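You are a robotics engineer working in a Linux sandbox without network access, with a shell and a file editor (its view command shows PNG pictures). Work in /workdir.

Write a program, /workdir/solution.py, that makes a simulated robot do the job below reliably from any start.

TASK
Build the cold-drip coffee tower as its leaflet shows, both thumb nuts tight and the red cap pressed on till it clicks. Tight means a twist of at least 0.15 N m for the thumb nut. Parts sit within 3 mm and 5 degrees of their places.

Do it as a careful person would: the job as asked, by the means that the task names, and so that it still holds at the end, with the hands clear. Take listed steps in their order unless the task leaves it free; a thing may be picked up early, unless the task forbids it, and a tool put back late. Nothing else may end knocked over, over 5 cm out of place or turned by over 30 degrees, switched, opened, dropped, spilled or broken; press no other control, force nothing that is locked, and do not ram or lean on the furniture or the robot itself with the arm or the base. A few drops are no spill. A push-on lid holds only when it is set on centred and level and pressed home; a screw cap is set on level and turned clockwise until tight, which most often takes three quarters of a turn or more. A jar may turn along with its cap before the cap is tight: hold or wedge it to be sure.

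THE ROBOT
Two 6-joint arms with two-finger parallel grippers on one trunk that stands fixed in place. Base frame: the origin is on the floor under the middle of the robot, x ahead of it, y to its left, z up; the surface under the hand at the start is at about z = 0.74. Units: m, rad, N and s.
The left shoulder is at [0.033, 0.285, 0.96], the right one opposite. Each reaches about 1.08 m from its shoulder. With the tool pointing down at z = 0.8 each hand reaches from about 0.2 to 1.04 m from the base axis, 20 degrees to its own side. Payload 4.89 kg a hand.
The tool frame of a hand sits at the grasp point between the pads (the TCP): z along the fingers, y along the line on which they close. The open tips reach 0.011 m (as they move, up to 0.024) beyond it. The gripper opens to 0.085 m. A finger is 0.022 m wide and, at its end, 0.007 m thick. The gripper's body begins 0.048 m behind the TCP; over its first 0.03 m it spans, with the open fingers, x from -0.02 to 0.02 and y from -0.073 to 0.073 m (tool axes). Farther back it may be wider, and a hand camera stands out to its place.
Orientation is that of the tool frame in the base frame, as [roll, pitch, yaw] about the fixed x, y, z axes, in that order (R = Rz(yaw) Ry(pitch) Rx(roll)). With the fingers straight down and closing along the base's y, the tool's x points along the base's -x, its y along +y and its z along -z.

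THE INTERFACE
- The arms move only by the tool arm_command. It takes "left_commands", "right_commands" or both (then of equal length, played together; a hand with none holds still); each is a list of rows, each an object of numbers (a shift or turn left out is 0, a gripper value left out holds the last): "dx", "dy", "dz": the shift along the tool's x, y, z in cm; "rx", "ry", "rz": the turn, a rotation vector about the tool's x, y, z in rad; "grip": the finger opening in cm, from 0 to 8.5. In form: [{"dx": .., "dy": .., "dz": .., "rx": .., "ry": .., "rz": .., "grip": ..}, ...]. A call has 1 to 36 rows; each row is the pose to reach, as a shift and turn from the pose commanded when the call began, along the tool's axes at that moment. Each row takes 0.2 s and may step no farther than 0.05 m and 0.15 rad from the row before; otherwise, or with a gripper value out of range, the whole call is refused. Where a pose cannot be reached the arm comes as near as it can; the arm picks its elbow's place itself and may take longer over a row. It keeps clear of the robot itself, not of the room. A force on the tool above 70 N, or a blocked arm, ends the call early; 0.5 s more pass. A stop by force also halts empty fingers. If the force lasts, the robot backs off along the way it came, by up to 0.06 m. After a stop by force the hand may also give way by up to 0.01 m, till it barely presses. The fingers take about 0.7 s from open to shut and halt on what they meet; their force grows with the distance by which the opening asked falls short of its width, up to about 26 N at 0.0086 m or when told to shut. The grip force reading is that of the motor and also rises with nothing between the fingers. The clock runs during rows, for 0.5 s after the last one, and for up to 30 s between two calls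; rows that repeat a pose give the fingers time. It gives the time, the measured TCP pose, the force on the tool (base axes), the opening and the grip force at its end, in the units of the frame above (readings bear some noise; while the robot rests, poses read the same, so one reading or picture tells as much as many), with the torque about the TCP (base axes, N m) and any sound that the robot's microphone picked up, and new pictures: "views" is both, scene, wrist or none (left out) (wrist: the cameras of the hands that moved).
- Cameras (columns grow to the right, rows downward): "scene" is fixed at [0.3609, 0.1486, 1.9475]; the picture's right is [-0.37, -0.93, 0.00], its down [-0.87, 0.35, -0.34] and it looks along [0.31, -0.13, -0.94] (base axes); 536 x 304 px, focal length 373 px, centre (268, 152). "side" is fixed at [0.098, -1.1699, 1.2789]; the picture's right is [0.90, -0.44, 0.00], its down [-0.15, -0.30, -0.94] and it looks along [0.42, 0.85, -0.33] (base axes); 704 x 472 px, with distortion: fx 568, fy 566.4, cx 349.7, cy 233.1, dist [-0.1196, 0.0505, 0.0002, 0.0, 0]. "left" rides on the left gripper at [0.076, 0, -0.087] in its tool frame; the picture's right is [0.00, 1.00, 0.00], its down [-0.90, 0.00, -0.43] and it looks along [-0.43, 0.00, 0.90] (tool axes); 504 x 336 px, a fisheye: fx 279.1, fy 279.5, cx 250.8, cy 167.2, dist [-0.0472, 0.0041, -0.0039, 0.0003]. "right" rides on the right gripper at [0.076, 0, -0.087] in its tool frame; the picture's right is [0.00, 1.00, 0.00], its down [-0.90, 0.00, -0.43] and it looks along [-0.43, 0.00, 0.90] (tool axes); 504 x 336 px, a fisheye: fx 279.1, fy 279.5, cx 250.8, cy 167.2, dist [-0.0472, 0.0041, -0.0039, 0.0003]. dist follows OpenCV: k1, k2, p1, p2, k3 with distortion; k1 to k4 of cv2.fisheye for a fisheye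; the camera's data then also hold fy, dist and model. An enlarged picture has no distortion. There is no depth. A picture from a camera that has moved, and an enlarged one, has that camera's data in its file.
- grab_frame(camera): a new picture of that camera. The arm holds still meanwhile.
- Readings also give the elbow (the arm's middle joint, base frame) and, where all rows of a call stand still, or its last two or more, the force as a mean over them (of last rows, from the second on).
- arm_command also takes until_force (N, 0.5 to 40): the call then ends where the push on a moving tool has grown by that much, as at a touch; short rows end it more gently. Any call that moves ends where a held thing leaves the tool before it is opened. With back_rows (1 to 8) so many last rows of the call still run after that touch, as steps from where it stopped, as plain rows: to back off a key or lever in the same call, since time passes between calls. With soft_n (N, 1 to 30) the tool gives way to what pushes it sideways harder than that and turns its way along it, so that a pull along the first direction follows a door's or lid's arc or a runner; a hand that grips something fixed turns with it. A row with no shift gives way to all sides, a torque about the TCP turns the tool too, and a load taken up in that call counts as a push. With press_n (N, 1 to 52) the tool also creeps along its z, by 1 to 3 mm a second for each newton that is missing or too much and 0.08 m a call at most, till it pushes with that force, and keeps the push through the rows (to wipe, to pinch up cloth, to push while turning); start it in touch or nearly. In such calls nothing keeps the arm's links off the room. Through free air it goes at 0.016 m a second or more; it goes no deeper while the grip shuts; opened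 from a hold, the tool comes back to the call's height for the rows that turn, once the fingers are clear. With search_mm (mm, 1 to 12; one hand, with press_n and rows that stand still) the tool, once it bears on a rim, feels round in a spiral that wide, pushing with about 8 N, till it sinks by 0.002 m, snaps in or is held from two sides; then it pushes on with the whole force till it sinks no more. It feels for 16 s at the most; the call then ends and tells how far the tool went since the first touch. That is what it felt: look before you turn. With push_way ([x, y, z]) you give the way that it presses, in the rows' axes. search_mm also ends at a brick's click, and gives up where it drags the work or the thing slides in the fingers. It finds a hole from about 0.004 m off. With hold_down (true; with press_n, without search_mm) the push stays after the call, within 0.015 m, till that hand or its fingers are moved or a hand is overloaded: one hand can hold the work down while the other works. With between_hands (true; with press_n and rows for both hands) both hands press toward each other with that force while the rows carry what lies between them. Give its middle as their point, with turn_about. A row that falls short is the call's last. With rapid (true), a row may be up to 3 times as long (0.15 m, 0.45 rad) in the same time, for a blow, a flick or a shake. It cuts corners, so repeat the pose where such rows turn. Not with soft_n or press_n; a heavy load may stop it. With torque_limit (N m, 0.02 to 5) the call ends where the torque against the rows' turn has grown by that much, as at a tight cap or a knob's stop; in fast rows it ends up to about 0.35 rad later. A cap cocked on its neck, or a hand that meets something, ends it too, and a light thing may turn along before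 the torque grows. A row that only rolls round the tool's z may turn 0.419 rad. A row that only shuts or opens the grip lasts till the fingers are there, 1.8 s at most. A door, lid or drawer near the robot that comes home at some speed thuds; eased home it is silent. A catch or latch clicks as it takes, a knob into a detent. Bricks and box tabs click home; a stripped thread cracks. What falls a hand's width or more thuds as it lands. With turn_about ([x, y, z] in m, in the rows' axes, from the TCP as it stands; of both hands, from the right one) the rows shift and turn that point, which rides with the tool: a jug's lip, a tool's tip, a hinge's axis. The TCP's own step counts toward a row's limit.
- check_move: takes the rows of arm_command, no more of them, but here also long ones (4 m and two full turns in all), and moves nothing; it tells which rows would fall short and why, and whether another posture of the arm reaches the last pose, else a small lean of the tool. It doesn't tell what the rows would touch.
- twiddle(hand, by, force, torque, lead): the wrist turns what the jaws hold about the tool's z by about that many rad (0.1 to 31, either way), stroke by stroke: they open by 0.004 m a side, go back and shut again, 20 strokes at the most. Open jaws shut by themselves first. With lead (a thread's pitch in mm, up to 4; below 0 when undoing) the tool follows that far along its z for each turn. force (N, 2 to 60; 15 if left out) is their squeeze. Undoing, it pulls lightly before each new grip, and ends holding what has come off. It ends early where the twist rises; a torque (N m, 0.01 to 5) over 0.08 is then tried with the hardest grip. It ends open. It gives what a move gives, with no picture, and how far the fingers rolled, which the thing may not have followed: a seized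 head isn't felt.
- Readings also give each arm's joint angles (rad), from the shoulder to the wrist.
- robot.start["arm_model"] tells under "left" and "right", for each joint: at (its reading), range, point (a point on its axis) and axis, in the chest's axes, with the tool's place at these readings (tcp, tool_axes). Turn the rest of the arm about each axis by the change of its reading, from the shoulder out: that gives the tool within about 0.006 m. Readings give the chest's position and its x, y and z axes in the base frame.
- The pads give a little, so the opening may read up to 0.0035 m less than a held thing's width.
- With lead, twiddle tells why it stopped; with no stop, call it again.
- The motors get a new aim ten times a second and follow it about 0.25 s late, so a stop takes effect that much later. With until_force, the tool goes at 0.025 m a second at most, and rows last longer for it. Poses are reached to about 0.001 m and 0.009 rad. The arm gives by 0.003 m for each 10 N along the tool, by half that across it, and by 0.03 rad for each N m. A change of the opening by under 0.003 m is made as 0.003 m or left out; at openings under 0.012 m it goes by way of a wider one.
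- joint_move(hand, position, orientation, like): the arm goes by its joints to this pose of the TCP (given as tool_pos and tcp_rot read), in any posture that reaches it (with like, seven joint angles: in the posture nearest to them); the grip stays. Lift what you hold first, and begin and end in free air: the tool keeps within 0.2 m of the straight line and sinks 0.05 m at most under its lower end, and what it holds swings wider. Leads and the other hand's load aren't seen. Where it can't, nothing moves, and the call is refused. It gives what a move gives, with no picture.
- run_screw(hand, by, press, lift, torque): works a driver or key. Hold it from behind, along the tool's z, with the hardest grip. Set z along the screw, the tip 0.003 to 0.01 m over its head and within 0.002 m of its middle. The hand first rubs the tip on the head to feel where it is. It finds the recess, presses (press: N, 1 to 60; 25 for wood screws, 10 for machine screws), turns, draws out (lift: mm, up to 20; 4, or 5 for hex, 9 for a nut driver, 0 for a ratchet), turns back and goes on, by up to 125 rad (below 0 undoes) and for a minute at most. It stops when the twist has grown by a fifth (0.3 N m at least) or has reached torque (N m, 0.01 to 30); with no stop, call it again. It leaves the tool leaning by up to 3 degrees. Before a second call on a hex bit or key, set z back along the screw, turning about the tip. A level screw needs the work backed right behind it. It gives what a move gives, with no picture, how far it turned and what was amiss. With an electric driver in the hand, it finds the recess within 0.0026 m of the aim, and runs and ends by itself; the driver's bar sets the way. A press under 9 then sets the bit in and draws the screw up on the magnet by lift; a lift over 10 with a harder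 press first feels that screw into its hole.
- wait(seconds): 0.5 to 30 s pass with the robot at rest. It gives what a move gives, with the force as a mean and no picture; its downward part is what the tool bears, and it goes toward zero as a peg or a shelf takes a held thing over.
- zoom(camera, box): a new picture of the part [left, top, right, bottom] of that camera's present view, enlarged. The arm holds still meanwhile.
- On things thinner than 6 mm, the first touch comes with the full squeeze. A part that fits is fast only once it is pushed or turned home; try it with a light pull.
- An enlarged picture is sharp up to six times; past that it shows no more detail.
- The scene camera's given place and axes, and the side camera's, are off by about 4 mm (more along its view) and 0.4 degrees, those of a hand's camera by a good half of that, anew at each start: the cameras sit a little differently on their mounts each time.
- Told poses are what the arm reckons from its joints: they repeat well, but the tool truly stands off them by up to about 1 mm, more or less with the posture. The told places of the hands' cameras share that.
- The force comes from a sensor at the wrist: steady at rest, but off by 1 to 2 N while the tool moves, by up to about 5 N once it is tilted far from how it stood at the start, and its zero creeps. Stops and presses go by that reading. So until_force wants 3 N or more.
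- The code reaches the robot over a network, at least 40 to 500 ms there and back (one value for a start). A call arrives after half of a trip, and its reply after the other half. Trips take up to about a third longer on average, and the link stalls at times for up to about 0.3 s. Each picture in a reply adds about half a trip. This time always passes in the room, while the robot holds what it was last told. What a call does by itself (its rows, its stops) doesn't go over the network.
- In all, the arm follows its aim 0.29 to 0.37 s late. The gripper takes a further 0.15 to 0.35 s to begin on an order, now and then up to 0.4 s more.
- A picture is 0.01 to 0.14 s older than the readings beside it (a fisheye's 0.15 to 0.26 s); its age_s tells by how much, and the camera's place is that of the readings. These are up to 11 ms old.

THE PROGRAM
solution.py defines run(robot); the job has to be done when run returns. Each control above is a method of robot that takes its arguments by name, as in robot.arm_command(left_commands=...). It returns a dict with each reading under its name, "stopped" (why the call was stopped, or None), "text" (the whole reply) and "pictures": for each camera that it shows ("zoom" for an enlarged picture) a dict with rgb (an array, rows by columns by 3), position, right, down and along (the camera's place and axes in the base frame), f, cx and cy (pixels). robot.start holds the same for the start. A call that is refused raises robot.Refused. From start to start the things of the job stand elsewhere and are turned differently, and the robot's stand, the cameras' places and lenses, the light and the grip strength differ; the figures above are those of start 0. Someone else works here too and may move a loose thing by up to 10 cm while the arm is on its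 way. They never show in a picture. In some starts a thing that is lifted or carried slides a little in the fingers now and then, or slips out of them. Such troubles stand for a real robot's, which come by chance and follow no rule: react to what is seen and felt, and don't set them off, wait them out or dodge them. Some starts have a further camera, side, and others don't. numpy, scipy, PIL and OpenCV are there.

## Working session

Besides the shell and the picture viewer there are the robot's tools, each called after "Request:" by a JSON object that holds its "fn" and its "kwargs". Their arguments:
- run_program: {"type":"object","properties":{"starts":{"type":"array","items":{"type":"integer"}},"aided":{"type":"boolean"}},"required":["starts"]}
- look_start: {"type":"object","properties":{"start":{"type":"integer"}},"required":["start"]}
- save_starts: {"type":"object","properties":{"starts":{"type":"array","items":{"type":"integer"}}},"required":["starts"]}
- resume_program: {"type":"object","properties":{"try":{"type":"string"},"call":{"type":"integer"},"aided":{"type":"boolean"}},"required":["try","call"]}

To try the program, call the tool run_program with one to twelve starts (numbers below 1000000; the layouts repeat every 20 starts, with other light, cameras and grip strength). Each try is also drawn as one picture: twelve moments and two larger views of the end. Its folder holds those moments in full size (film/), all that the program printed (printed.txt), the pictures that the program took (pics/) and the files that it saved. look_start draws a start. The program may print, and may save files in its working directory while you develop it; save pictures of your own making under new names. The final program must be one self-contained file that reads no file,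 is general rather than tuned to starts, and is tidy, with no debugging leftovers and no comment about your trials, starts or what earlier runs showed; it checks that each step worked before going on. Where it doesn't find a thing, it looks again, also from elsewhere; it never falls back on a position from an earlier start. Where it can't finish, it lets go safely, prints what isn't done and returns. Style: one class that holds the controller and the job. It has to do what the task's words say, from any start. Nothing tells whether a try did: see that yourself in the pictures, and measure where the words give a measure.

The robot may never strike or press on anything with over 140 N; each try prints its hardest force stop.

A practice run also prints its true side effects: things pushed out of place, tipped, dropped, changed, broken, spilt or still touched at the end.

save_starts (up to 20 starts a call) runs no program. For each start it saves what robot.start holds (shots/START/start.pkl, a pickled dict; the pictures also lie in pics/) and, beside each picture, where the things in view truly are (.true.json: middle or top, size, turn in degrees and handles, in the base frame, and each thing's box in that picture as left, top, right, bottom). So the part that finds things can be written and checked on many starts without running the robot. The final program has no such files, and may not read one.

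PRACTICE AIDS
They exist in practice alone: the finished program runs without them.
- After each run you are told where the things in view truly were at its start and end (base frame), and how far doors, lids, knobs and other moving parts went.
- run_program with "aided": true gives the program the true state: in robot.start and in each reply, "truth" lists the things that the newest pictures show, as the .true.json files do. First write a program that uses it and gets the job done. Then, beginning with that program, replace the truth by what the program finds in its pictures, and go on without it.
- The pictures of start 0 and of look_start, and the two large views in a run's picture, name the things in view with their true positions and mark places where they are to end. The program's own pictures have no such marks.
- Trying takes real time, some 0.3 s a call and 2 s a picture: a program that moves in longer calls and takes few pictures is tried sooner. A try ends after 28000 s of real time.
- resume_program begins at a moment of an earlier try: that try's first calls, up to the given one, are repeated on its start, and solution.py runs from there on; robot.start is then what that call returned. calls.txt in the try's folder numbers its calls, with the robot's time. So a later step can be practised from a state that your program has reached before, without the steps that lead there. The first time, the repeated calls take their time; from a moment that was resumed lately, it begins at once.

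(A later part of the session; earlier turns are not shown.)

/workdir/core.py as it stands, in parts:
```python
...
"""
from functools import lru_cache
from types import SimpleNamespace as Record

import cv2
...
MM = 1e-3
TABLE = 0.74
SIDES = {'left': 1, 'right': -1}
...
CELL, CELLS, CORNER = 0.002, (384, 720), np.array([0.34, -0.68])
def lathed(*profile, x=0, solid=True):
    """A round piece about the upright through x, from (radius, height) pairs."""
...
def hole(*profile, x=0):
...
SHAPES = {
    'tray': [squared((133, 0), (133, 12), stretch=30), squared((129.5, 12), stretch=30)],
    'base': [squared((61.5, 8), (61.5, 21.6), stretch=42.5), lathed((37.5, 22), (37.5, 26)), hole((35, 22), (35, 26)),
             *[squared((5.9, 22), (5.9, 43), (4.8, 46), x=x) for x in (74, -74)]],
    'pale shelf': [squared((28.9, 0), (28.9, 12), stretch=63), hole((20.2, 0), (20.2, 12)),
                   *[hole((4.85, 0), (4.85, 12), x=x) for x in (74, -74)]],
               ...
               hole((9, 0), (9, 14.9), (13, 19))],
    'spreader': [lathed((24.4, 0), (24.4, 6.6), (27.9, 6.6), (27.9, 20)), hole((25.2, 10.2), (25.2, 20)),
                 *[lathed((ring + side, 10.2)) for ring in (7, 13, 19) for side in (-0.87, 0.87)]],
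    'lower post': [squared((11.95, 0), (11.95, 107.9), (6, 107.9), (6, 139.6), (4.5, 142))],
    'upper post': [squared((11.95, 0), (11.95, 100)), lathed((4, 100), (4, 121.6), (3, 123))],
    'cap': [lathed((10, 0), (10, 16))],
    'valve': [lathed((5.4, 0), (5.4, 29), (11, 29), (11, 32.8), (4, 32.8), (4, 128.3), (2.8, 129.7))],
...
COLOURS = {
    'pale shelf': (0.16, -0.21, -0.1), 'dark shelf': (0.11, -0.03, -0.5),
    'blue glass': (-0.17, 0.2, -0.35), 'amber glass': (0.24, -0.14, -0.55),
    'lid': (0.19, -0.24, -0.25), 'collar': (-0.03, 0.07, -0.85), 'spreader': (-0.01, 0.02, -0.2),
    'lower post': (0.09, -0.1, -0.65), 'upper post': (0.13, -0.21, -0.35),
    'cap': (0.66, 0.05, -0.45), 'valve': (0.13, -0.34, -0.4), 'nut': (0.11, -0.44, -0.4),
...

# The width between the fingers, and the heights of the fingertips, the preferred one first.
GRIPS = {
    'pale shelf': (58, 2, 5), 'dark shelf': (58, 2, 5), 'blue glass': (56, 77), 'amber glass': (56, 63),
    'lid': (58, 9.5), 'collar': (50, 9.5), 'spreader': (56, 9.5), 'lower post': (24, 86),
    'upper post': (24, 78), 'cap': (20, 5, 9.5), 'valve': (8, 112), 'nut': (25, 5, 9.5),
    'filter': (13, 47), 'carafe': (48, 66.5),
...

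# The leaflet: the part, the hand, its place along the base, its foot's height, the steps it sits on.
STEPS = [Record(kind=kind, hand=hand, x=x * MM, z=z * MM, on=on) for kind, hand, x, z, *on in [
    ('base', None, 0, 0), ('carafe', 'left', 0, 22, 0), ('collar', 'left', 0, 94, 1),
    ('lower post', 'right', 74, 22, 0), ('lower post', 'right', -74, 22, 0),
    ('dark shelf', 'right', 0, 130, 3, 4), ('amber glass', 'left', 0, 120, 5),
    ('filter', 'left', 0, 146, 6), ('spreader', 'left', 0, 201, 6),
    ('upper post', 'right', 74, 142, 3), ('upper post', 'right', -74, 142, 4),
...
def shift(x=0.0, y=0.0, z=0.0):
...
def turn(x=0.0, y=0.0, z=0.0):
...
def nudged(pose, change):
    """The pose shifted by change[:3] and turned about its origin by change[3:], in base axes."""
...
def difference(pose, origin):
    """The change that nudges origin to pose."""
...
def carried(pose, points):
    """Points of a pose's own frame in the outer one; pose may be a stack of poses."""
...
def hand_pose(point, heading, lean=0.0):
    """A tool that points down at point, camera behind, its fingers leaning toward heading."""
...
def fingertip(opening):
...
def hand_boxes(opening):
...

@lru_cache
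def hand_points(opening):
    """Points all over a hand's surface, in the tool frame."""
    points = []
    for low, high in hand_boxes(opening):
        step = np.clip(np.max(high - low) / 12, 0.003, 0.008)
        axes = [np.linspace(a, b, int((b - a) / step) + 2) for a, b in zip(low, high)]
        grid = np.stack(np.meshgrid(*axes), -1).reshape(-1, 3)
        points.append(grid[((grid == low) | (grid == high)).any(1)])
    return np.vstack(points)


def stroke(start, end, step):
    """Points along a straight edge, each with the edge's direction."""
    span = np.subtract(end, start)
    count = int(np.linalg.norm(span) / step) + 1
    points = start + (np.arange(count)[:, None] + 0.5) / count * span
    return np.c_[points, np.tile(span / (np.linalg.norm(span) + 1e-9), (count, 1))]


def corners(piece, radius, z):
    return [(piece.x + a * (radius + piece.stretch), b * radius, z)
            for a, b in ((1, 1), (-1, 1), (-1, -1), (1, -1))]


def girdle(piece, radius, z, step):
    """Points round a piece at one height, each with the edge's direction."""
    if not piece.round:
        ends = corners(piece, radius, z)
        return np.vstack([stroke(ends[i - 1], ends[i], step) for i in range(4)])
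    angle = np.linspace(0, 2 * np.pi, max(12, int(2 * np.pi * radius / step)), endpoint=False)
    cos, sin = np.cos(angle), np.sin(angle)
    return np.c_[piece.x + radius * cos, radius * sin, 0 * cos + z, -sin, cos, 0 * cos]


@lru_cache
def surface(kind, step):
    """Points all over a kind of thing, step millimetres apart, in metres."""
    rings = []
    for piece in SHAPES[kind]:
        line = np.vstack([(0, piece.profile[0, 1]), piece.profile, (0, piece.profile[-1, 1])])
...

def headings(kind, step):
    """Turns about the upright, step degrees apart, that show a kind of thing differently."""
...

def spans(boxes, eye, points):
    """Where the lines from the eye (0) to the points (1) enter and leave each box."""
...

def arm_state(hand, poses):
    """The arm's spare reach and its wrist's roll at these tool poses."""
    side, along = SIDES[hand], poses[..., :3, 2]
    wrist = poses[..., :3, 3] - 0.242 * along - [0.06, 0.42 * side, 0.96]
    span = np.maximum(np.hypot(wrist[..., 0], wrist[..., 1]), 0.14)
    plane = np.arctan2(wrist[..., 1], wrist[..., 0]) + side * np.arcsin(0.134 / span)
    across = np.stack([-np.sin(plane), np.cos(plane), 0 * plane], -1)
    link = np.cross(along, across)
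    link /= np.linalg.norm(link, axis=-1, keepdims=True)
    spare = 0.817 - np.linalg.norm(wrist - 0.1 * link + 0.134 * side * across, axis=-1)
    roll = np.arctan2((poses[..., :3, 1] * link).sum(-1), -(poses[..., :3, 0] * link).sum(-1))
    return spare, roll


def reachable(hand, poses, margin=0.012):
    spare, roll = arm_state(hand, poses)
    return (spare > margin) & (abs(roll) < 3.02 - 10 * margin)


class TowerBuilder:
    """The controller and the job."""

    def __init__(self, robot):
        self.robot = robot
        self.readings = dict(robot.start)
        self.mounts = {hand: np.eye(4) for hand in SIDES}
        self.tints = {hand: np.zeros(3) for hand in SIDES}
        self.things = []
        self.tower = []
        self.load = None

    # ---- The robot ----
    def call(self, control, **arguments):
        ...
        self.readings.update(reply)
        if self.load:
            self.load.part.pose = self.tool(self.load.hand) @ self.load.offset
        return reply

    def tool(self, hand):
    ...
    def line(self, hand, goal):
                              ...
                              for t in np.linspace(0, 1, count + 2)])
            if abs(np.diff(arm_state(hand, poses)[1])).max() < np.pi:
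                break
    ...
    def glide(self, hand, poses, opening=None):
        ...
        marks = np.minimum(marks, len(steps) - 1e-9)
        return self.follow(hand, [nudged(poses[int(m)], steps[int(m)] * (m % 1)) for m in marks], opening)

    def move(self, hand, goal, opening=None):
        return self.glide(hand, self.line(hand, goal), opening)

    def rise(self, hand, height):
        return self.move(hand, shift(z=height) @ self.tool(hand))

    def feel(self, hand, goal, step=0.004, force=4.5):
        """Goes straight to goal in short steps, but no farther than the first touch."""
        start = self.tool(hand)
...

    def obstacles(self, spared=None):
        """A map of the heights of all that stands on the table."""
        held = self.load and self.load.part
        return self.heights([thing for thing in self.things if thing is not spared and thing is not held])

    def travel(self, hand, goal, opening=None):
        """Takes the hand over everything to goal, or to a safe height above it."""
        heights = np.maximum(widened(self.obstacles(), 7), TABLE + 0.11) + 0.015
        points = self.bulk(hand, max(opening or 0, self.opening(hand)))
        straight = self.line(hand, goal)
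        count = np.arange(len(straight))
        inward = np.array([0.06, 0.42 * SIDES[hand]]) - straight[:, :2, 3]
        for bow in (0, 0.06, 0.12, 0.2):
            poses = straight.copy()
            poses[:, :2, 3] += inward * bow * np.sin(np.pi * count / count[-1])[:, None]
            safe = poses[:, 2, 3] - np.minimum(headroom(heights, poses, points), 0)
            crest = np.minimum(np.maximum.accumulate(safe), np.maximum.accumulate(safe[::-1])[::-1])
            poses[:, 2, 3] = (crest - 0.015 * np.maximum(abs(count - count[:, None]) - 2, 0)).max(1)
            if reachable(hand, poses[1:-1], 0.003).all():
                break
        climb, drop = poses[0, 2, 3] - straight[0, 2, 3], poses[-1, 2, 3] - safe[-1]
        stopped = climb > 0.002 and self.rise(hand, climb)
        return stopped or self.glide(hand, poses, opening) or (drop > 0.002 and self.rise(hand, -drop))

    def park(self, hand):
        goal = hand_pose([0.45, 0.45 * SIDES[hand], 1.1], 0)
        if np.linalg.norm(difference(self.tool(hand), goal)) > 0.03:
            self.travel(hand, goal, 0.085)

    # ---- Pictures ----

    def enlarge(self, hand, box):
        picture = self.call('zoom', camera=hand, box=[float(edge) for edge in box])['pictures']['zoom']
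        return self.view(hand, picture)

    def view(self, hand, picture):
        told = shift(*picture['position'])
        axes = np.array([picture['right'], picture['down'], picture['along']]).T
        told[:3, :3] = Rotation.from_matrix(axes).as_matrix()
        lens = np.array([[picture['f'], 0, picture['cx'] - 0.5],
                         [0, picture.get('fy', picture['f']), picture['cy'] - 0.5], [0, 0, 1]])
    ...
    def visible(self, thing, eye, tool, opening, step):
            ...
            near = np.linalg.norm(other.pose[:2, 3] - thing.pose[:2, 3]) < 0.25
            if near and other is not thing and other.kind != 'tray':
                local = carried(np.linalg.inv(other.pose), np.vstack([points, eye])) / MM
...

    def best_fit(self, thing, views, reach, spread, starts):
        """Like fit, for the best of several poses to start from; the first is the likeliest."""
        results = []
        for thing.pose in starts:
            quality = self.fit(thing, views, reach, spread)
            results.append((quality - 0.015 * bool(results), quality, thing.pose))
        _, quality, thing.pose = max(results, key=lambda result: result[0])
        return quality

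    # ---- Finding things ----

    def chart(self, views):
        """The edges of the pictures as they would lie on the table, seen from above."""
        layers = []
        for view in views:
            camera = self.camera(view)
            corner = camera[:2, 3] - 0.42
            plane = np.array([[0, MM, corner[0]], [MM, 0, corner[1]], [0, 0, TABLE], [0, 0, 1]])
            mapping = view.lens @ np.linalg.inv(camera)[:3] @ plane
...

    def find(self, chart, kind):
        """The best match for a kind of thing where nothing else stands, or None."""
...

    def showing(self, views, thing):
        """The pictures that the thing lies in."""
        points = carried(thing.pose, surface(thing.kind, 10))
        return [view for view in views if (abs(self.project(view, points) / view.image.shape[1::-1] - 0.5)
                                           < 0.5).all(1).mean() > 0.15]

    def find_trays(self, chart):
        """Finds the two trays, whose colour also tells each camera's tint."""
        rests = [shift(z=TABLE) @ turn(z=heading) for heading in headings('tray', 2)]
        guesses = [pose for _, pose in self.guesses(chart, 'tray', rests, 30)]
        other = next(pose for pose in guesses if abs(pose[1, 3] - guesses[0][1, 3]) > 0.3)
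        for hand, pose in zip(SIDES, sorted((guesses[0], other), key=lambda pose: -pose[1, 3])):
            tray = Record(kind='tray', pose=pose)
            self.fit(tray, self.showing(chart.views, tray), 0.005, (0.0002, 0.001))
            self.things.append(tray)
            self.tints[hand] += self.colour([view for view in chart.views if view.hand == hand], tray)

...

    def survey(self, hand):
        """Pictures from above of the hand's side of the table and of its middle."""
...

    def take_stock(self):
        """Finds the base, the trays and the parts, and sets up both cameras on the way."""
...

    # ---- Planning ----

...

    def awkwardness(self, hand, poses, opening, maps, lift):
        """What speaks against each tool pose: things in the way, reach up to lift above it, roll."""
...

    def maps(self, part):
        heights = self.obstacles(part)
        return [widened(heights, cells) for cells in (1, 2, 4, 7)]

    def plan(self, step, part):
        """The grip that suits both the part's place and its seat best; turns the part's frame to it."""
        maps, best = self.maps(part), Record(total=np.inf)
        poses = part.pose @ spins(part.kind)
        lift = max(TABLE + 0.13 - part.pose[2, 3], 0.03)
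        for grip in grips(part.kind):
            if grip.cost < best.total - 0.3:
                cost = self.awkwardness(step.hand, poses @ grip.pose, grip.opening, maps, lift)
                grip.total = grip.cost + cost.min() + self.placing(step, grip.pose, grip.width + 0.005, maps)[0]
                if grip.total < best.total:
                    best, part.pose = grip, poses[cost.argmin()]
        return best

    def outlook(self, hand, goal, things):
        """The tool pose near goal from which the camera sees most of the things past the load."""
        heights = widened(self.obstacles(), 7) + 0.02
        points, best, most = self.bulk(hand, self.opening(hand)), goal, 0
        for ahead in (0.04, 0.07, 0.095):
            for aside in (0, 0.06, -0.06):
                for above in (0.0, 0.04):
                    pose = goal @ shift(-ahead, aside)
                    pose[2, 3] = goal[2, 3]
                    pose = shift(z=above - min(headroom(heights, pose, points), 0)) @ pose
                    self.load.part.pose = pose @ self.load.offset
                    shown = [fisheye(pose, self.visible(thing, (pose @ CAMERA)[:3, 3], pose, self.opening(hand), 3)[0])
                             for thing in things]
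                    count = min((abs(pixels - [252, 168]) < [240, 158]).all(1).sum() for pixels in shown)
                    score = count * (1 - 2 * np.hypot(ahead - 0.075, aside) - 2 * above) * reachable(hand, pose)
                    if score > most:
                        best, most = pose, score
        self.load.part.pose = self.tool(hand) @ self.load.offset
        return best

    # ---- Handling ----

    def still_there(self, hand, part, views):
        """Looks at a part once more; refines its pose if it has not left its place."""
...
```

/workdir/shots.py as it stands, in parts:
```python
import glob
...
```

View /workdir/pics/a.png

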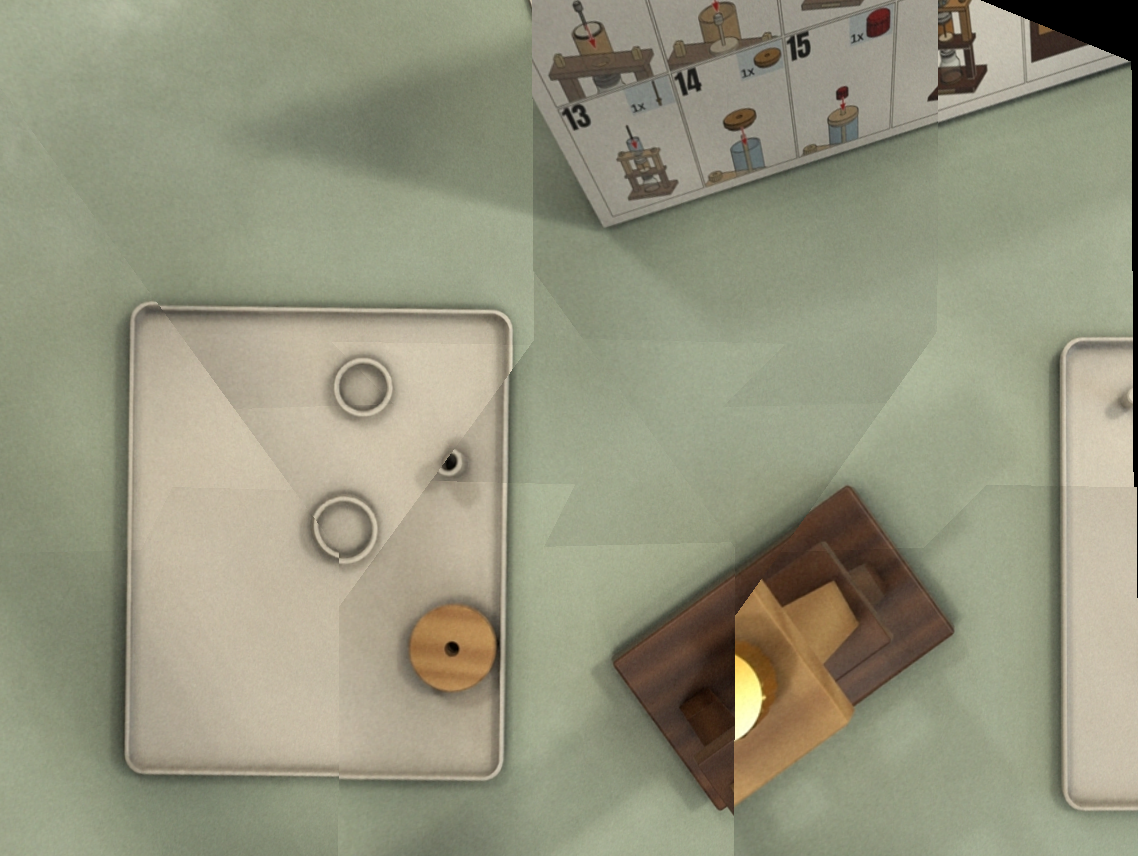

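```bash
cd /workdir; python - <<'E'
import json,glob
from PIL import Image
print(glob.glob('shots/0/*'), glob.glob('shots/0/pics/*')[:12])
for f in glob.glob('shots/0/pics/*side.true.json'):
    d=json.load(open(f)); print([t['name'] for t in (d if isinstance(d,list) else d['things'])])
ims=[Image.open(f).convert('RGB') for f in sorted(glob.glob('shots/*/pics/000_side.png'))[:4]]
W=Image.new('RGB',(1408,944))
for i,im in enumerate(ims): W.paste(im,(i%2*704,i//2*472))
W.resize((1126,755)).save('pics/a.png'); print(sorted(glob.glob('shots/*/pics/000_side.png')))
E
```

```text
['shots/0/start.pkl', 'shots/0/pics'] ['shots/0/pics/000_scene.png', 'shots/0/pics/000_left.json', 'shots/0/pics/000_left.png', 'shots/0/pics/000_side.true.json', 'shots/0/pics/000_scene.json', 'shots/0/pics/000_scene.true.json', 'shots/0/pics/000_right.true.json', 'shots/0/pics/000_right.png', 'shots/0/pics/000_left.true.json', 'shots/0/pics/000_side.json', 'shots/0/pics/000_right.json', 'shots/0/pics/000_side.png']
['drip tower base', 'small carafe', 'drip collar', 'lower post', 'upper post', 'lower post', 'upper post', 'dark shelf', 'pale shelf', 'amber grounds glass', 'stone filter', 'drip spreader', 'blue water glass', 'drip valve', 'tank lid', 'thumb nut']
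['shots/0/pics/000_side.png', 'shots/1/pics/000_side.png', 'shots/10/pics/000_side.png', 'shots/11/pics/000_side.png', 'shots/12/pics/000_side.png', 'shots/13/pics/000_side.png', 'shots/14/pics/000_side.png', 'shots/15/pics/000_side.png', 'shots/16/pics/000_side.png', 'shots/17/pics/000_side.png', 'shots/18/pics/000_side.png', 'shots/19/pics/000_side.png', 'shots/2/pics/000_side.png', 'shots/3/pics/000_side.png', 'shots/4/pics/000_side.png', 'shots/5/pics/000_side.png', 'shots/6/pics/000_side.png', 'shots/7/pics/000_side.png', 'shots/8/pics/000_side.png', 'shots/9/pics/000_side.png']
```

View /workdir/pics/a.png

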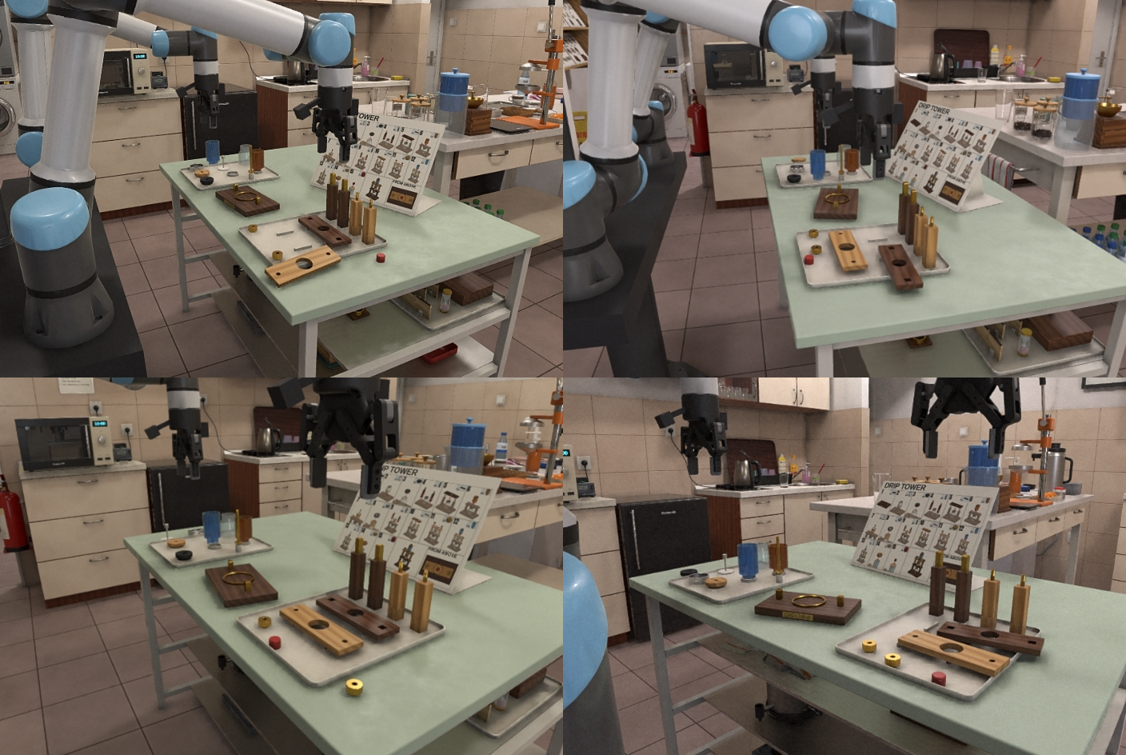

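```bash
cd /workdir; cp core.py core_v1.py; python - <<'E'
s=open('core.py').read()
def rep(a,b,n=1):
    global s
    assert s.count(a)==n,(s.count(a),a)
    s=s.replace(a,b)
def cut(a,b,new):
    global s
    i=s.index(a); j=s.index(b,i) if b else len(s)
    s=s[:i]+new+s[j:]

rep("""hole((25.2, 10.2), (25.2, 20)),
                 *[lathed((ring""","""hole((25.2, 10.2), (25.2, 20)),
                 hole((20.5, 0), (20.5, 7)), *[lathed((ring""")
rep("'cap': [lathed((10, 0), (10, 16))],","'cap': [lathed((10.4, 0), (10.4, 13.5), (10.75, 15.4), (9.55, 17.2)), hole((4.5, 0), (4.5, 10))],")
rep("'cap': (20, 5, 9.5)","'cap': (21.5, 5, 9.5)")
rep("""}


# The width between""","""}

# The width between""")
rep("""# The leaflet: the part""","""# For a thing that has fallen over: its tilt in degrees, and the width and the ends of its handle.
FALLEN = {
    'blue glass': (90, 56, 35, 95), 'amber glass': (90, 56, 35, 82), 'lid': (80, 58, 8, 17),
    'collar': (80, 50, 9, 18), 'spreader': (80, 56, 7, 20), 'lower post': (90, 24, 25, 100),
    'upper post': (90, 24, 25, 95), 'cap': (90, 21.5, 0, 16), 'valve': (94, 8, 38, 100),
    'nut': (90, 25, 4, 15), 'filter': (108, 5, 9, 41), 'carafe': (90, 66, 5, 45),
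}

# The leaflet: the part""")
cut("def headings(kind, step)","def spans(",'''@lru_cache
def side_grips(kind):
    """Like grips, for a thing that lies on its side or on its head."""
    if kind not in FALLEN:
        return []
    width, low, high = np.array(FALLEN[kind][1:]) * MM
    handle = np.outer(np.arange(low, high, MM), [0, 0, 1])
    boxes = hand_boxes(width + 0.004) + np.outer([-2, 2], [MM, 0, MM])
    found = []
    for lean, place, depth in product((0.65, 0.8, 0.95, 1.25, 1.57, 1.9, 2.2, 2.35, 2.5, np.pi),
                                      np.linspace(low - 0.008, high + 0.008, 7), np.arange(-1, 15, 3) * MM):
        pose = hand_pose([0, 0, place], 0, lean) @ shift(z=depth - fingertip(width))
        points = carried(np.linalg.inv(pose), surface(kind, 3))[:, None]
        x, _, z = carried(np.linalg.inv(pose), handle).T
        held = handle[(abs(x) < 0.01) & (z < fingertip(width) - MM), 2]
        if len(held) >= 6 and not ((points > boxes[:, 0]) & (points < boxes[:, 1])).all(2).any():
            cost = 0.25 * max(18 - len(held), 0) + 40 * abs(held.mean() - handle[:, 2].mean()) - 60 * depth + 1
            found += [Record(cost=cost + 2 * (gap < 0.01), pose=pose, width=width, opening=width + gap)
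                      for gap in (0.014, 0.008)]
    return found


def tilts(kind):
    """The tilts at which a kind of thing can rest: upright, on its side, on its head."""
    if kind not in FALLEN:
        return [0.0]
    tilt, width, *_ = FALLEN[kind]
    return [0.0, np.radians(tilt), np.pi][:3 if SHAPES[kind][0].round and width > 20 else 2]


def settled(kind, pose, level):
    """The pose, raised or lowered till the thing's lowest point is at this level."""
    return shift(z=level - carried(pose, surface(kind, 5))[:, 2].min()) @ pose


def rests(kind, tilt, level):
    """A kind of thing at rest over the origin, in all the headings that show it differently."""
    piece, points = SHAPES[kind][0], carried(turn(y=tilt), surface(kind, 5))
    pose = settled(kind, shift(x=-(points[:, 0].min() + points[:, 0].max()) / 2) @ turn(y=tilt), level)
    step = np.clip(0.008 / np.ptp(points[:, :2], axis=0).max(), 0.035, 0.14)
    period = 2 * np.pi if 0 < tilt < np.pi else step if piece.round else 2 * np.pi / len(spins(kind))
    return [turn(z=heading) @ pose for heading in np.arange(0, period, step)]


def rocked(kind, pose, along, across):
    """The resting pose tipped about its middle, along and across its heading."""
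    points, sideways = carried(pose, surface(kind, 5)), pose[:3, 1]
    middle = shift(*points.mean(0))
    tipped = middle @ turn(*along * sideways + across * np.cross(sideways, [0, 0, 1])) @ np.linalg.inv(middle)
    return settled(kind, tipped @ pose, points[:, 2].min())


''')
rep("from functools import lru_cache\n","from functools import lru_cache\nfrom itertools import product\n")
cut("def arm_state(","class TowerBuilder",'''def arm_state(hand, poses):
    """The arm's spare reach, its wrist's roll and points of its wrist at these tool poses."""
    side, along = SIDES[hand], poses[..., :3, 2]
    shoulder = np.array([0.06, 0.42 * side, 0.96])
    wrist = poses[..., :3, 3] - 0.242 * along - shoulder
    span = np.maximum(np.hypot(wrist[..., 0], wrist[..., 1]), 0.14)
    plane = np.arctan2(wrist[..., 1], wrist[..., 0]) + side * np.arcsin(0.134 / span)
    across = np.stack([-np.sin(plane), np.cos(plane), 0 * plane], -1)
    link = np.cross(along, across)
    link /= np.linalg.norm(link, axis=-1, keepdims=True)
    joints = np.stack([wrist - 0.1 * link + offset * side * across for offset in (0, 0.067, 0.134)], -2)
    return Record(spare=0.817 - np.linalg.norm(joints[..., 2, :], axis=-1), joints=joints + shoulder,
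                  roll=np.arctan2((poses[..., :3, 1] * link).sum(-1), -(poses[..., :3, 0] * link).sum(-1)))


def reachable(hand, poses, margin=0.012):
    arm = arm_state(hand, poses)
    return (arm.spare > margin) & (abs(arm.roll) < 3.02 - 10 * margin)


def wrist_room(heights, hand, poses):
    """How far the wrist stays above a map of heights at these tool poses."""
    below = np.array([(x, y, -2.4) for x in range(-2, 3) for y in range(-2, 3)]) * 0.025
    points = arm_state(hand, poses).joints[..., None, :] + below
    return (points[..., 2] - heights[cells_of(points)]).min((-2, -1))


''')
rep("""    \"\"\"The controller and the job.\"\"\"
""","""    \"\"\"The controller and the job. A step that goes wrong raises RuntimeError and is tried again.\"\"\"
""")
rep("""        self.things = []
        self.tower = []
        self.load = None
""","""        self.trays = []
        self.things = []
        self.tower = []
        self.bumps = np.zeros((0, 3))
        self.mistakes = []
        self.sounds = []
        self.load = None
""")
rep("""        if self.load:
            self.load.part.pose = self.tool(self.load.hand) @ self.load.offset
        return reply
""","""        self.sounds += [line for line in reply['text'].splitlines() if line.startswith('heard')]
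        load = self.load
        if load:
            load.part.pose = self.tool(load.hand) @ load.offset
            if 'left the tool' in str(reply.get('stopped')) or self.opening(load.hand) < 0.4 * load.width:
                self.load = None
                self.forget(load.part)
                raise RuntimeError('it slipped out of the fingers')
        return reply
""")
rep("abs(np.diff(arm_state(hand, poses)[1]))","abs(np.diff(arm_state(hand, poses).roll))")
rep("""        return self.follow(hand, [nudged(poses[int(m)], steps[int(m)] * (m % 1)) for m in marks], opening)
""","""        stopped = self.follow(hand, [nudged(poses[int(m)], steps[int(m)] * (m % 1)) for m in marks], opening)
        if stopped:
            raise RuntimeError(stopped)
""")
rep("        return self.glide(hand, self.line(hand, goal), opening)","        self.glide(hand, self.line(hand, goal), opening)")
rep("        return self.move(hand, shift(z=height) @ self.tool(hand))","        self.move(hand, shift(z=height) @ self.tool(hand))")
rep('''but no farther than the first touch."""''','''but no farther than the first touch, which it tells."""''')
cut("    def obstacles(self","    # ---- Pictures",'''    def obstacles(self, spared=None):
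        """A map of the heights of all that stands on the table, with the leaflet behind the trays."""
        held = self.load and self.load.part
        trays = self.heights(self.trays)
        trays[cv2.erode(trays, np.ones((5, 5))) > TABLE + 0.005] = TABLE + 0.004
        heights = np.maximum(trays, self.heights([thing for thing in self.things
                                                  if thing is not spared and thing is not held]))
        np.maximum.at(heights, cells_of(self.bumps), self.bumps[:, 2].astype(np.float32))
        behind = CORNER[0] + np.arange(CELLS[0]) * CELL - max((tray.pose[0, 3] for tray in self.trays), default=1)
        return np.maximum(heights, TABLE + np.minimum(1.5 * (behind - 0.21), 0.26)[:, None]).astype(np.float32)

    def travel(self, hand, goal, opening=None):
        """Takes the hand over everything to goal, or to a safe height above it."""
        heights = np.maximum(widened(self.obstacles(), 7), TABLE + 0.11) + 0.015
        points = self.bulk(hand, max(opening or 0, self.opening(hand)))
        straight = self.line(hand, goal)
        count = np.arange(len(straight))
        inward = np.array([0.06, 0.42 * SIDES[hand]]) - straight[:, :2, 3]
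        for bow in (0, 0.06, 0.12, 0.2):
            poses = straight.copy()
            poses[:, :2, 3] += inward * bow * np.sin(np.pi * count / count[-1])[:, None]
            room = np.minimum(headroom(heights, poses, points), wrist_room(heights, hand, poses))
            safe = poses[:, 2, 3] - np.minimum(room, 0)
            crest = np.minimum(np.maximum.accumulate(safe), np.maximum.accumulate(safe[::-1])[::-1])
            poses[:, 2, 3] = (crest - 0.015 * np.maximum(abs(count - count[:, None]) - 2, 0)).max(1)
            if reachable(hand, poses[1:-1], 0.003).all():
                break
        climb, drop = poses[0, 2, 3] - straight[0, 2, 3], poses[-1, 2, 3] - safe[-1]
        if climb > 0.002:
            self.rise(hand, climb)
        self.glide(hand, poses, opening)
        if drop > 0.002:
            self.rise(hand, -drop)

    def park(self, hand):
        goal = hand_pose([0.45, 0.45 * SIDES[hand], 1.1], 0)
        if np.linalg.norm(difference(self.tool(hand), goal)) > 0.03:
            self.travel(hand, goal, 0.085)

    def make_way(self, hand):
        """Parks the other hand."""
        self.park(next(other for other in SIDES if other != hand))

''')
rep("if near and other is not thing and other.kind != 'tray':","if near and other is not thing:")
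cut("    def best_fit(","    # ---- Finding",'''    def best_fit(self, thing, views, reach, spread, starts):
        """Like fit, for the best of several poses to start from; the first keeps its tilt if it can."""
        results = []
        for thing.pose in (starts[0], *starts):
            quality = self.fit(thing, views, reach, (spread[0], spread[1] if results else spread[1] / 8))
            results.append((quality - 0.015 * min(len(results), 2), quality, thing.pose))
        _, quality, thing.pose = max(results, key=lambda result: result[0])
        return quality

    def confirm(self, thing, views, reach, spread, starts=()):
        """Tells whether the pictures show the thing near its pose, and refines the pose if so."""
        before = thing.pose
        shown = self.best_fit(thing, views, reach, spread, [before, *starts]) > 0.48
        if not shown:
            thing.pose = before
        return shown

''')
cut("    def find(self, chart, kind)","    def showing(",'''    def find(self, chart, kind, tilt, level):
        """The best match for a kind of thing that rests at this tilt and level, or None."""
        others, ranked = self.heights(self.things), []
        for match, pose in self.guesses(chart, kind, rests(kind, tilt, level), 30):
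            thing, points = Record(kind=kind, pose=pose), carried(pose, surface(kind, 5))
            low, colour = points[points[:, 2] < level + 0.01], self.colour(chart.views, thing)
            if colour is not None and (others[cells_of(low)] > low[:, 2] + 0.006).mean() < 0.25:
                unlike = np.sum(((colour - COLOURS[kind]) / [0.06, 0.06, 0.2]) ** 2)
                ranked.append((match / (1 + unlike / 8) ** 2, thing))
        ranked.sort(key=lambda entry: -entry[0])
        found = []
        for match, thing in ranked[:4]:
            if match > 0.5 * ranked[0][0]:
                tips = [(0, 0), (0.11, 0), (-0.11, 0), (0, 0.2), (0, -0.2), (0.24, 0), (-0.24, 0)]
                starts = [rocked(kind, thing.pose, *tip) for tip in tips]
                quality = self.best_fit(thing, self.showing(chart.views, thing), 0.007, (0.004, 0.06), starts)
                thing.score = match ** 0.5 * quality ** 2
                if thing.score > 0.1 and not self.is_mistake(thing):
                    found.append(thing)
        return max(found, key=lambda thing: thing.score, default=None)

    def is_mistake(self, thing):
        """Tells whether a close look has already shown that nothing of the kind lies like this."""
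        return any(other.kind == thing.kind and abs(other.pose[:3, 3] - thing.pose[:3, 3]).max() < 0.006
                   and other.pose[:3, 2] @ thing.pose[:3, 2] > 0.98 for other in self.mistakes)

''')
rep("""        rests = [shift(z=TABLE) @ turn(z=heading) for heading in headings('tray', 2)]
        guesses = [pose for _, pose in self.guesses(chart, 'tray', rests, 30)]
        other = next(pose for pose in guesses if abs(pose[1, 3] - guesses[0][1, 3]) > 0.3)
""","""        guesses = [pose for _, pose in self.guesses(chart, 'tray', rests('tray', 0, TABLE), 30)]
        other = max(guesses, key=lambda pose: abs(pose[1, 3] - guesses[0][1, 3]) > 0.3)
""")
rep("            self.things.append(tray)\n","            self.trays.append(tray)\n")
cut("    def survey(","    # ---- Planning",'''    def survey(self, hand, wide=False):
        """Pictures from above of the hand's side of the table and of its middle."""
        self.make_way(hand)
        side, views = SIDES[hand], []
        for number in range(5):
            x = (0.54, 0.83)[number % 2] if wide else (0.66, 0.76)[number % 2]
            self.travel(hand, hand_pose([x, 0.065 + side * 0.14 * (4 - number), 1.08], side * np.pi / 2))
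            views += [self.enlarge(hand, [left, 0, left + 196, 196]) for left in (70, 238)]
        return views

    def calibrate(self, hand, base):
        """Looks at the base from four sides to learn how the hand's camera sits."""
        self.make_way(hand)
        views, (x, y) = [], base.pose[:2, 3]
        outward = np.arctan2(y - 0.42 * SIDES[hand], x - 0.06)
        for height, roll in ((0.23, 0), (0.11, 0), (0.11, 2.1), (0.11, -2.1)):
            poses = [hand_pose([x, y, TABLE + 0.03], outward, lean) @ shift(z=-height) @ turn(z=roll)
                     for lean in np.arange(0, 0.8, 0.1)]
            self.travel(hand, poses[np.argmax(reachable(hand, np.array(poses)))])
            views.append(self.look(hand, base))
        self.rise(hand, 0.08)
        if self.solve_mount(hand, views, base) > 0.0006:
            raise RuntimeError('the base was not seen clearly')

    def take_stock(self):
        """Finds the base, the trays and the parts, and sets up both cameras on the way."""
        self.trays, self.things = [], []
        self.park('left')
        views = [view for hand in SIDES for view in self.survey(hand)]
        base = Record(kind='base', pose=self.guesses(self.chart(views), 'base', rests('base', 0, TABLE - 0.008)
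                                                     @ shift(z=0.016), 1)[0][1])
        for hand in reversed(SIDES):
            self.calibrate(hand, base)
        self.things, self.tower = [base], [base]
        chart = self.chart(views)
        self.find_trays(chart)
        for kind in self.missing():
            part = self.find(chart, kind, 0, TABLE + (0.009 if 'shelf' in kind else 0.003))
            self.things += [part] * bool(part)

    def loose(self):
        """The parts that have been found and are not yet built in."""
        return [thing for thing in self.things if not any(thing is other for other in self.tower)]

    def missing(self):
        """The kinds of the parts that are still to be found, the easiest to tell first."""
        kinds = Counter(step.kind for step in STEPS[len(self.tower):]) - Counter(part.kind for part in self.loose())
        return sorted(kinds.elements(), key=list(COLOURS).index)

    def forget(self, part):
        self.things = [thing for thing in self.things if thing is not part]

    def search(self, step):
        """Looks for the parts whose place is not known, in ever more pictures, however they lie."""
        self.bumps, views = self.bumps[:0], []
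        hands = sorted(SIDES, key=lambda hand: hand != step.hand)
        for wide, hand in product((False, True), hands):
            views += self.survey(hand, wide)
            for part in self.loose():
                showing = self.showing(views, part, 0.9)
                if showing and not self.confirm(part, showing, 0.005, (0.001, 0.02)):
                    self.forget(part)
            chart = self.chart(views)
            for kind in self.missing():
                found = [self.find(chart, kind, tilt, TABLE + level)
                         for tilt in tilts(kind) for level in (0.003, 0.018)]
                part = max(filter(None, found), key=lambda thing: thing.score, default=None)
                self.things += [part] * bool(part and part.score > (0.1 if wide else 0.2))
            if step.kind not in self.missing():
                return

    def move_tower(self, board, pose):
        """Takes it that a board of the tower, and all else that is built, has slid to this pose."""
        change = nudged(board.pose, difference(pose, board.pose) * [1, 1, 0, 0, 0, 1]) @ np.linalg.inv(board.pose)
        for thing in self.tower:
            thing.pose = change @ thing.pose

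    def follow_tower(self, hand):
        """Measures where the tower stands by its topmost board; tells whether that was seen."""
        board = [thing for thing in self.tower if SHAPES[thing.kind][0].stretch][-1]
        before = board.pose
        shown = self.fit(board, [self.look(hand, board)], 0.007, (0.001, 0.003)) > 0.5
        after, board.pose = board.pose, before
        if shown:
            self.move_tower(board, after)
        return shown

    def find_tower(self, hand):
        """Finds the tower anew by its base."""
        base, views = self.tower[0], self.survey(hand)
        poses = [pose for _, pose in self.guesses(self.chart(views), 'base', rests('base', 0, TABLE + 0.008), 4)]
        before, found = base.pose, []
        for pose in poses:
            self.move_tower(base, pose if pose[:3, 0] @ before[:3, 0] > 0 else pose @ turn(z=np.pi))
            start = base.pose
            found.append((self.fit(base, self.showing(views, base), 0.007, (0.001, 0.003)), base.pose))
            base.pose = start
        quality, pose = max(found, key=lambda entry: entry[0])
        self.move_tower(base, pose if quality > 0.5 else before)

''')
rep("""self.guesses(self.chart(views), 'base', rests('base', 0, TABLE - 0.008)
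                                                     @ shift(z=0.016), 1)[0][1])""","self.base_guesses(views)[0])")
rep("""        poses = [pose for _, pose in self.guesses(self.chart(views), 'base', rests('base', 0, TABLE + 0.008), 4)]
""","")
rep("        for pose in poses:\n            self.move_tower","        for pose in self.base_guesses(views):\n            self.move_tower")
rep("    def take_stock(self):",'''    def base_guesses(self, views):
        return [pose for _, pose in self.guesses(self.chart(views), 'base', rests('base', 0, TABLE + 0.008), 4)]

    def take_stock(self):''')
rep("from functools","from collections import Counter\nfrom functools")
rep('''    def showing(self, views, thing):
        """The pictures that the thing lies in."""''','''    def showing(self, views, thing, share=0.15):
        """The pictures that take in at least this share of the thing."""''')
rep(".all(1).mean() > 0.15]",".all(1).mean() > share]")

cut("    def awkwardness(","    def outlook(",'''    def maps(self, part):
        """What a hand that goes for this part should keep above, and how much each matters."""
        heights = self.obstacles(part)
        return [(20, widened(heights, 1)), (3, widened(self.heights(self.trays), 1)), (4, widened(heights, 2)),
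                (1.5, widened(heights, 4)), (0.5, widened(heights, 7))]

    def awkwardness(self, hand, poses, opening, maps, lift):
        """What speaks against each tool pose: things in the way, reach up to lift above it, lean, roll."""
        lean, raised = np.arccos(np.clip(-poses[:, 2, 2], -1, 1)), shift(z=lift) @ poses
        arm = arm_state(hand, raised)
        cost = 0.15 * abs(arm.roll) + 30 * np.maximum(0.04 - arm.spare, 0) + 8 * np.maximum(lean - 0.8, 0)
        able = (lean < 1.02) & reachable(hand, poses) & reachable(hand, raised, 0.004)
        points = carried(poses[able], hand_points(round(opening, 3)))
        cells = cells_of(points)
        for weight, heights in maps:
            cost[able] += weight * np.clip((heights[cells] - points[..., 2]).max(-1) / 0.003, 0, 1)
        cost[able] += 20 * (wrist_room(maps[-1][1], hand, poses[able]) < 0)
        return cost + 100 * ~able

    def placing(self, step, held, opening, maps):
        """The cost of seating a part that is held by this tool pose, and the best turn of the seat."""
        seat = self.seat(step)
        entry = maps[0][1][cells_of(carried(seat, surface(step.kind, 5)))].max() - seat[2, 3]
        poses = seat @ spins(step.kind) @ held
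        cost = self.awkwardness(step.hand, poses, opening, maps, entry + 0.02)
        ahead = shift(z=entry + 0.03) @ poses @ shift(x=-0.07)
        cost += 2 * ~reachable(step.hand, ahead) * ('shelf' not in step.kind)
        return cost.min(), spins(step.kind)[cost.argmin()]

    def stands(self, step, maps):
        """Poses on the bare table between the trays, and how ill each suits the next grip on the part."""
        left, right = (tray.pose[:2, 3] for tray in self.trays)
        spots = [shift(x + (left[0] + right[0]) / 2, y) for x in np.linspace(-0.11, 0.15, 8)
                 for y in np.linspace(right[1] + 0.18, left[1] - 0.18, 7)]
        turns = np.array([turn(z=heading) for heading in np.linspace(0, 2 * np.pi, 16, endpoint=False)])
        grip, poses, costs = grips(step.kind)[0], [], []
        for rank, tilt in enumerate(tilts(step.kind)):
            resting = (np.array(spots)[:, None] @ turns @ rests(step.kind, tilt, TABLE)[0]).reshape(-1, 4, 4)
            middle = surface(step.kind, 5).mean(0)
            hands = resting @ (hand_pose(middle, 0, tilt - 0.8) @ shift(z=-0.035) if tilt else grip.pose)
            cost = self.awkwardness(step.hand, hands, grip.opening, maps, 0.1).reshape(len(spots), -1)
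            cost = (cost if tilt else cost.min(1, keepdims=True) + 0 * cost).ravel() + 7 * rank
            cost += 100 * (headroom(widened(maps[-1][1], 7), resting, surface(step.kind, 8)) < -0.002)
            best = np.argsort(cost, kind='stable')[:192]
            poses.append(resting[best])
            costs.append(cost[best])
        return Record(poses=np.vstack(poses), costs=np.hstack(costs))

    def standing(self, hand, held, opening, stands, maps):
        """The cost of putting down a part that is held by this tool pose, and the best stand for it."""
        cost = stands.costs + self.awkwardness(hand, stands.poses @ held, opening, maps, 0.1)
        return cost.min(), stands.poses[cost.argmin()]

    def best_grip(self, hands, part, choices, maps, afterwards):
        """The grip that costs least, counting what afterwards asks for getting rid of the part."""
        best, poses = Record(total=np.inf), part.pose @ spins(part.kind)
        lift = max(TABLE + 0.13 - carried(part.pose, surface(part.kind, 5))[:, 2].min(), 0.03)
        for grip, hand in product(sorted(choices, key=lambda grip: grip.cost), hands):
            if grip.cost < best.total - 0.3:
                cost = grip.cost + self.awkwardness(hand, poses @ grip.pose, grip.opening, maps, lift)
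                total = cost.min() + (afterwards(hand, grip) if cost.min() < min(best.total, 100) else 100)
                if total < best.total:
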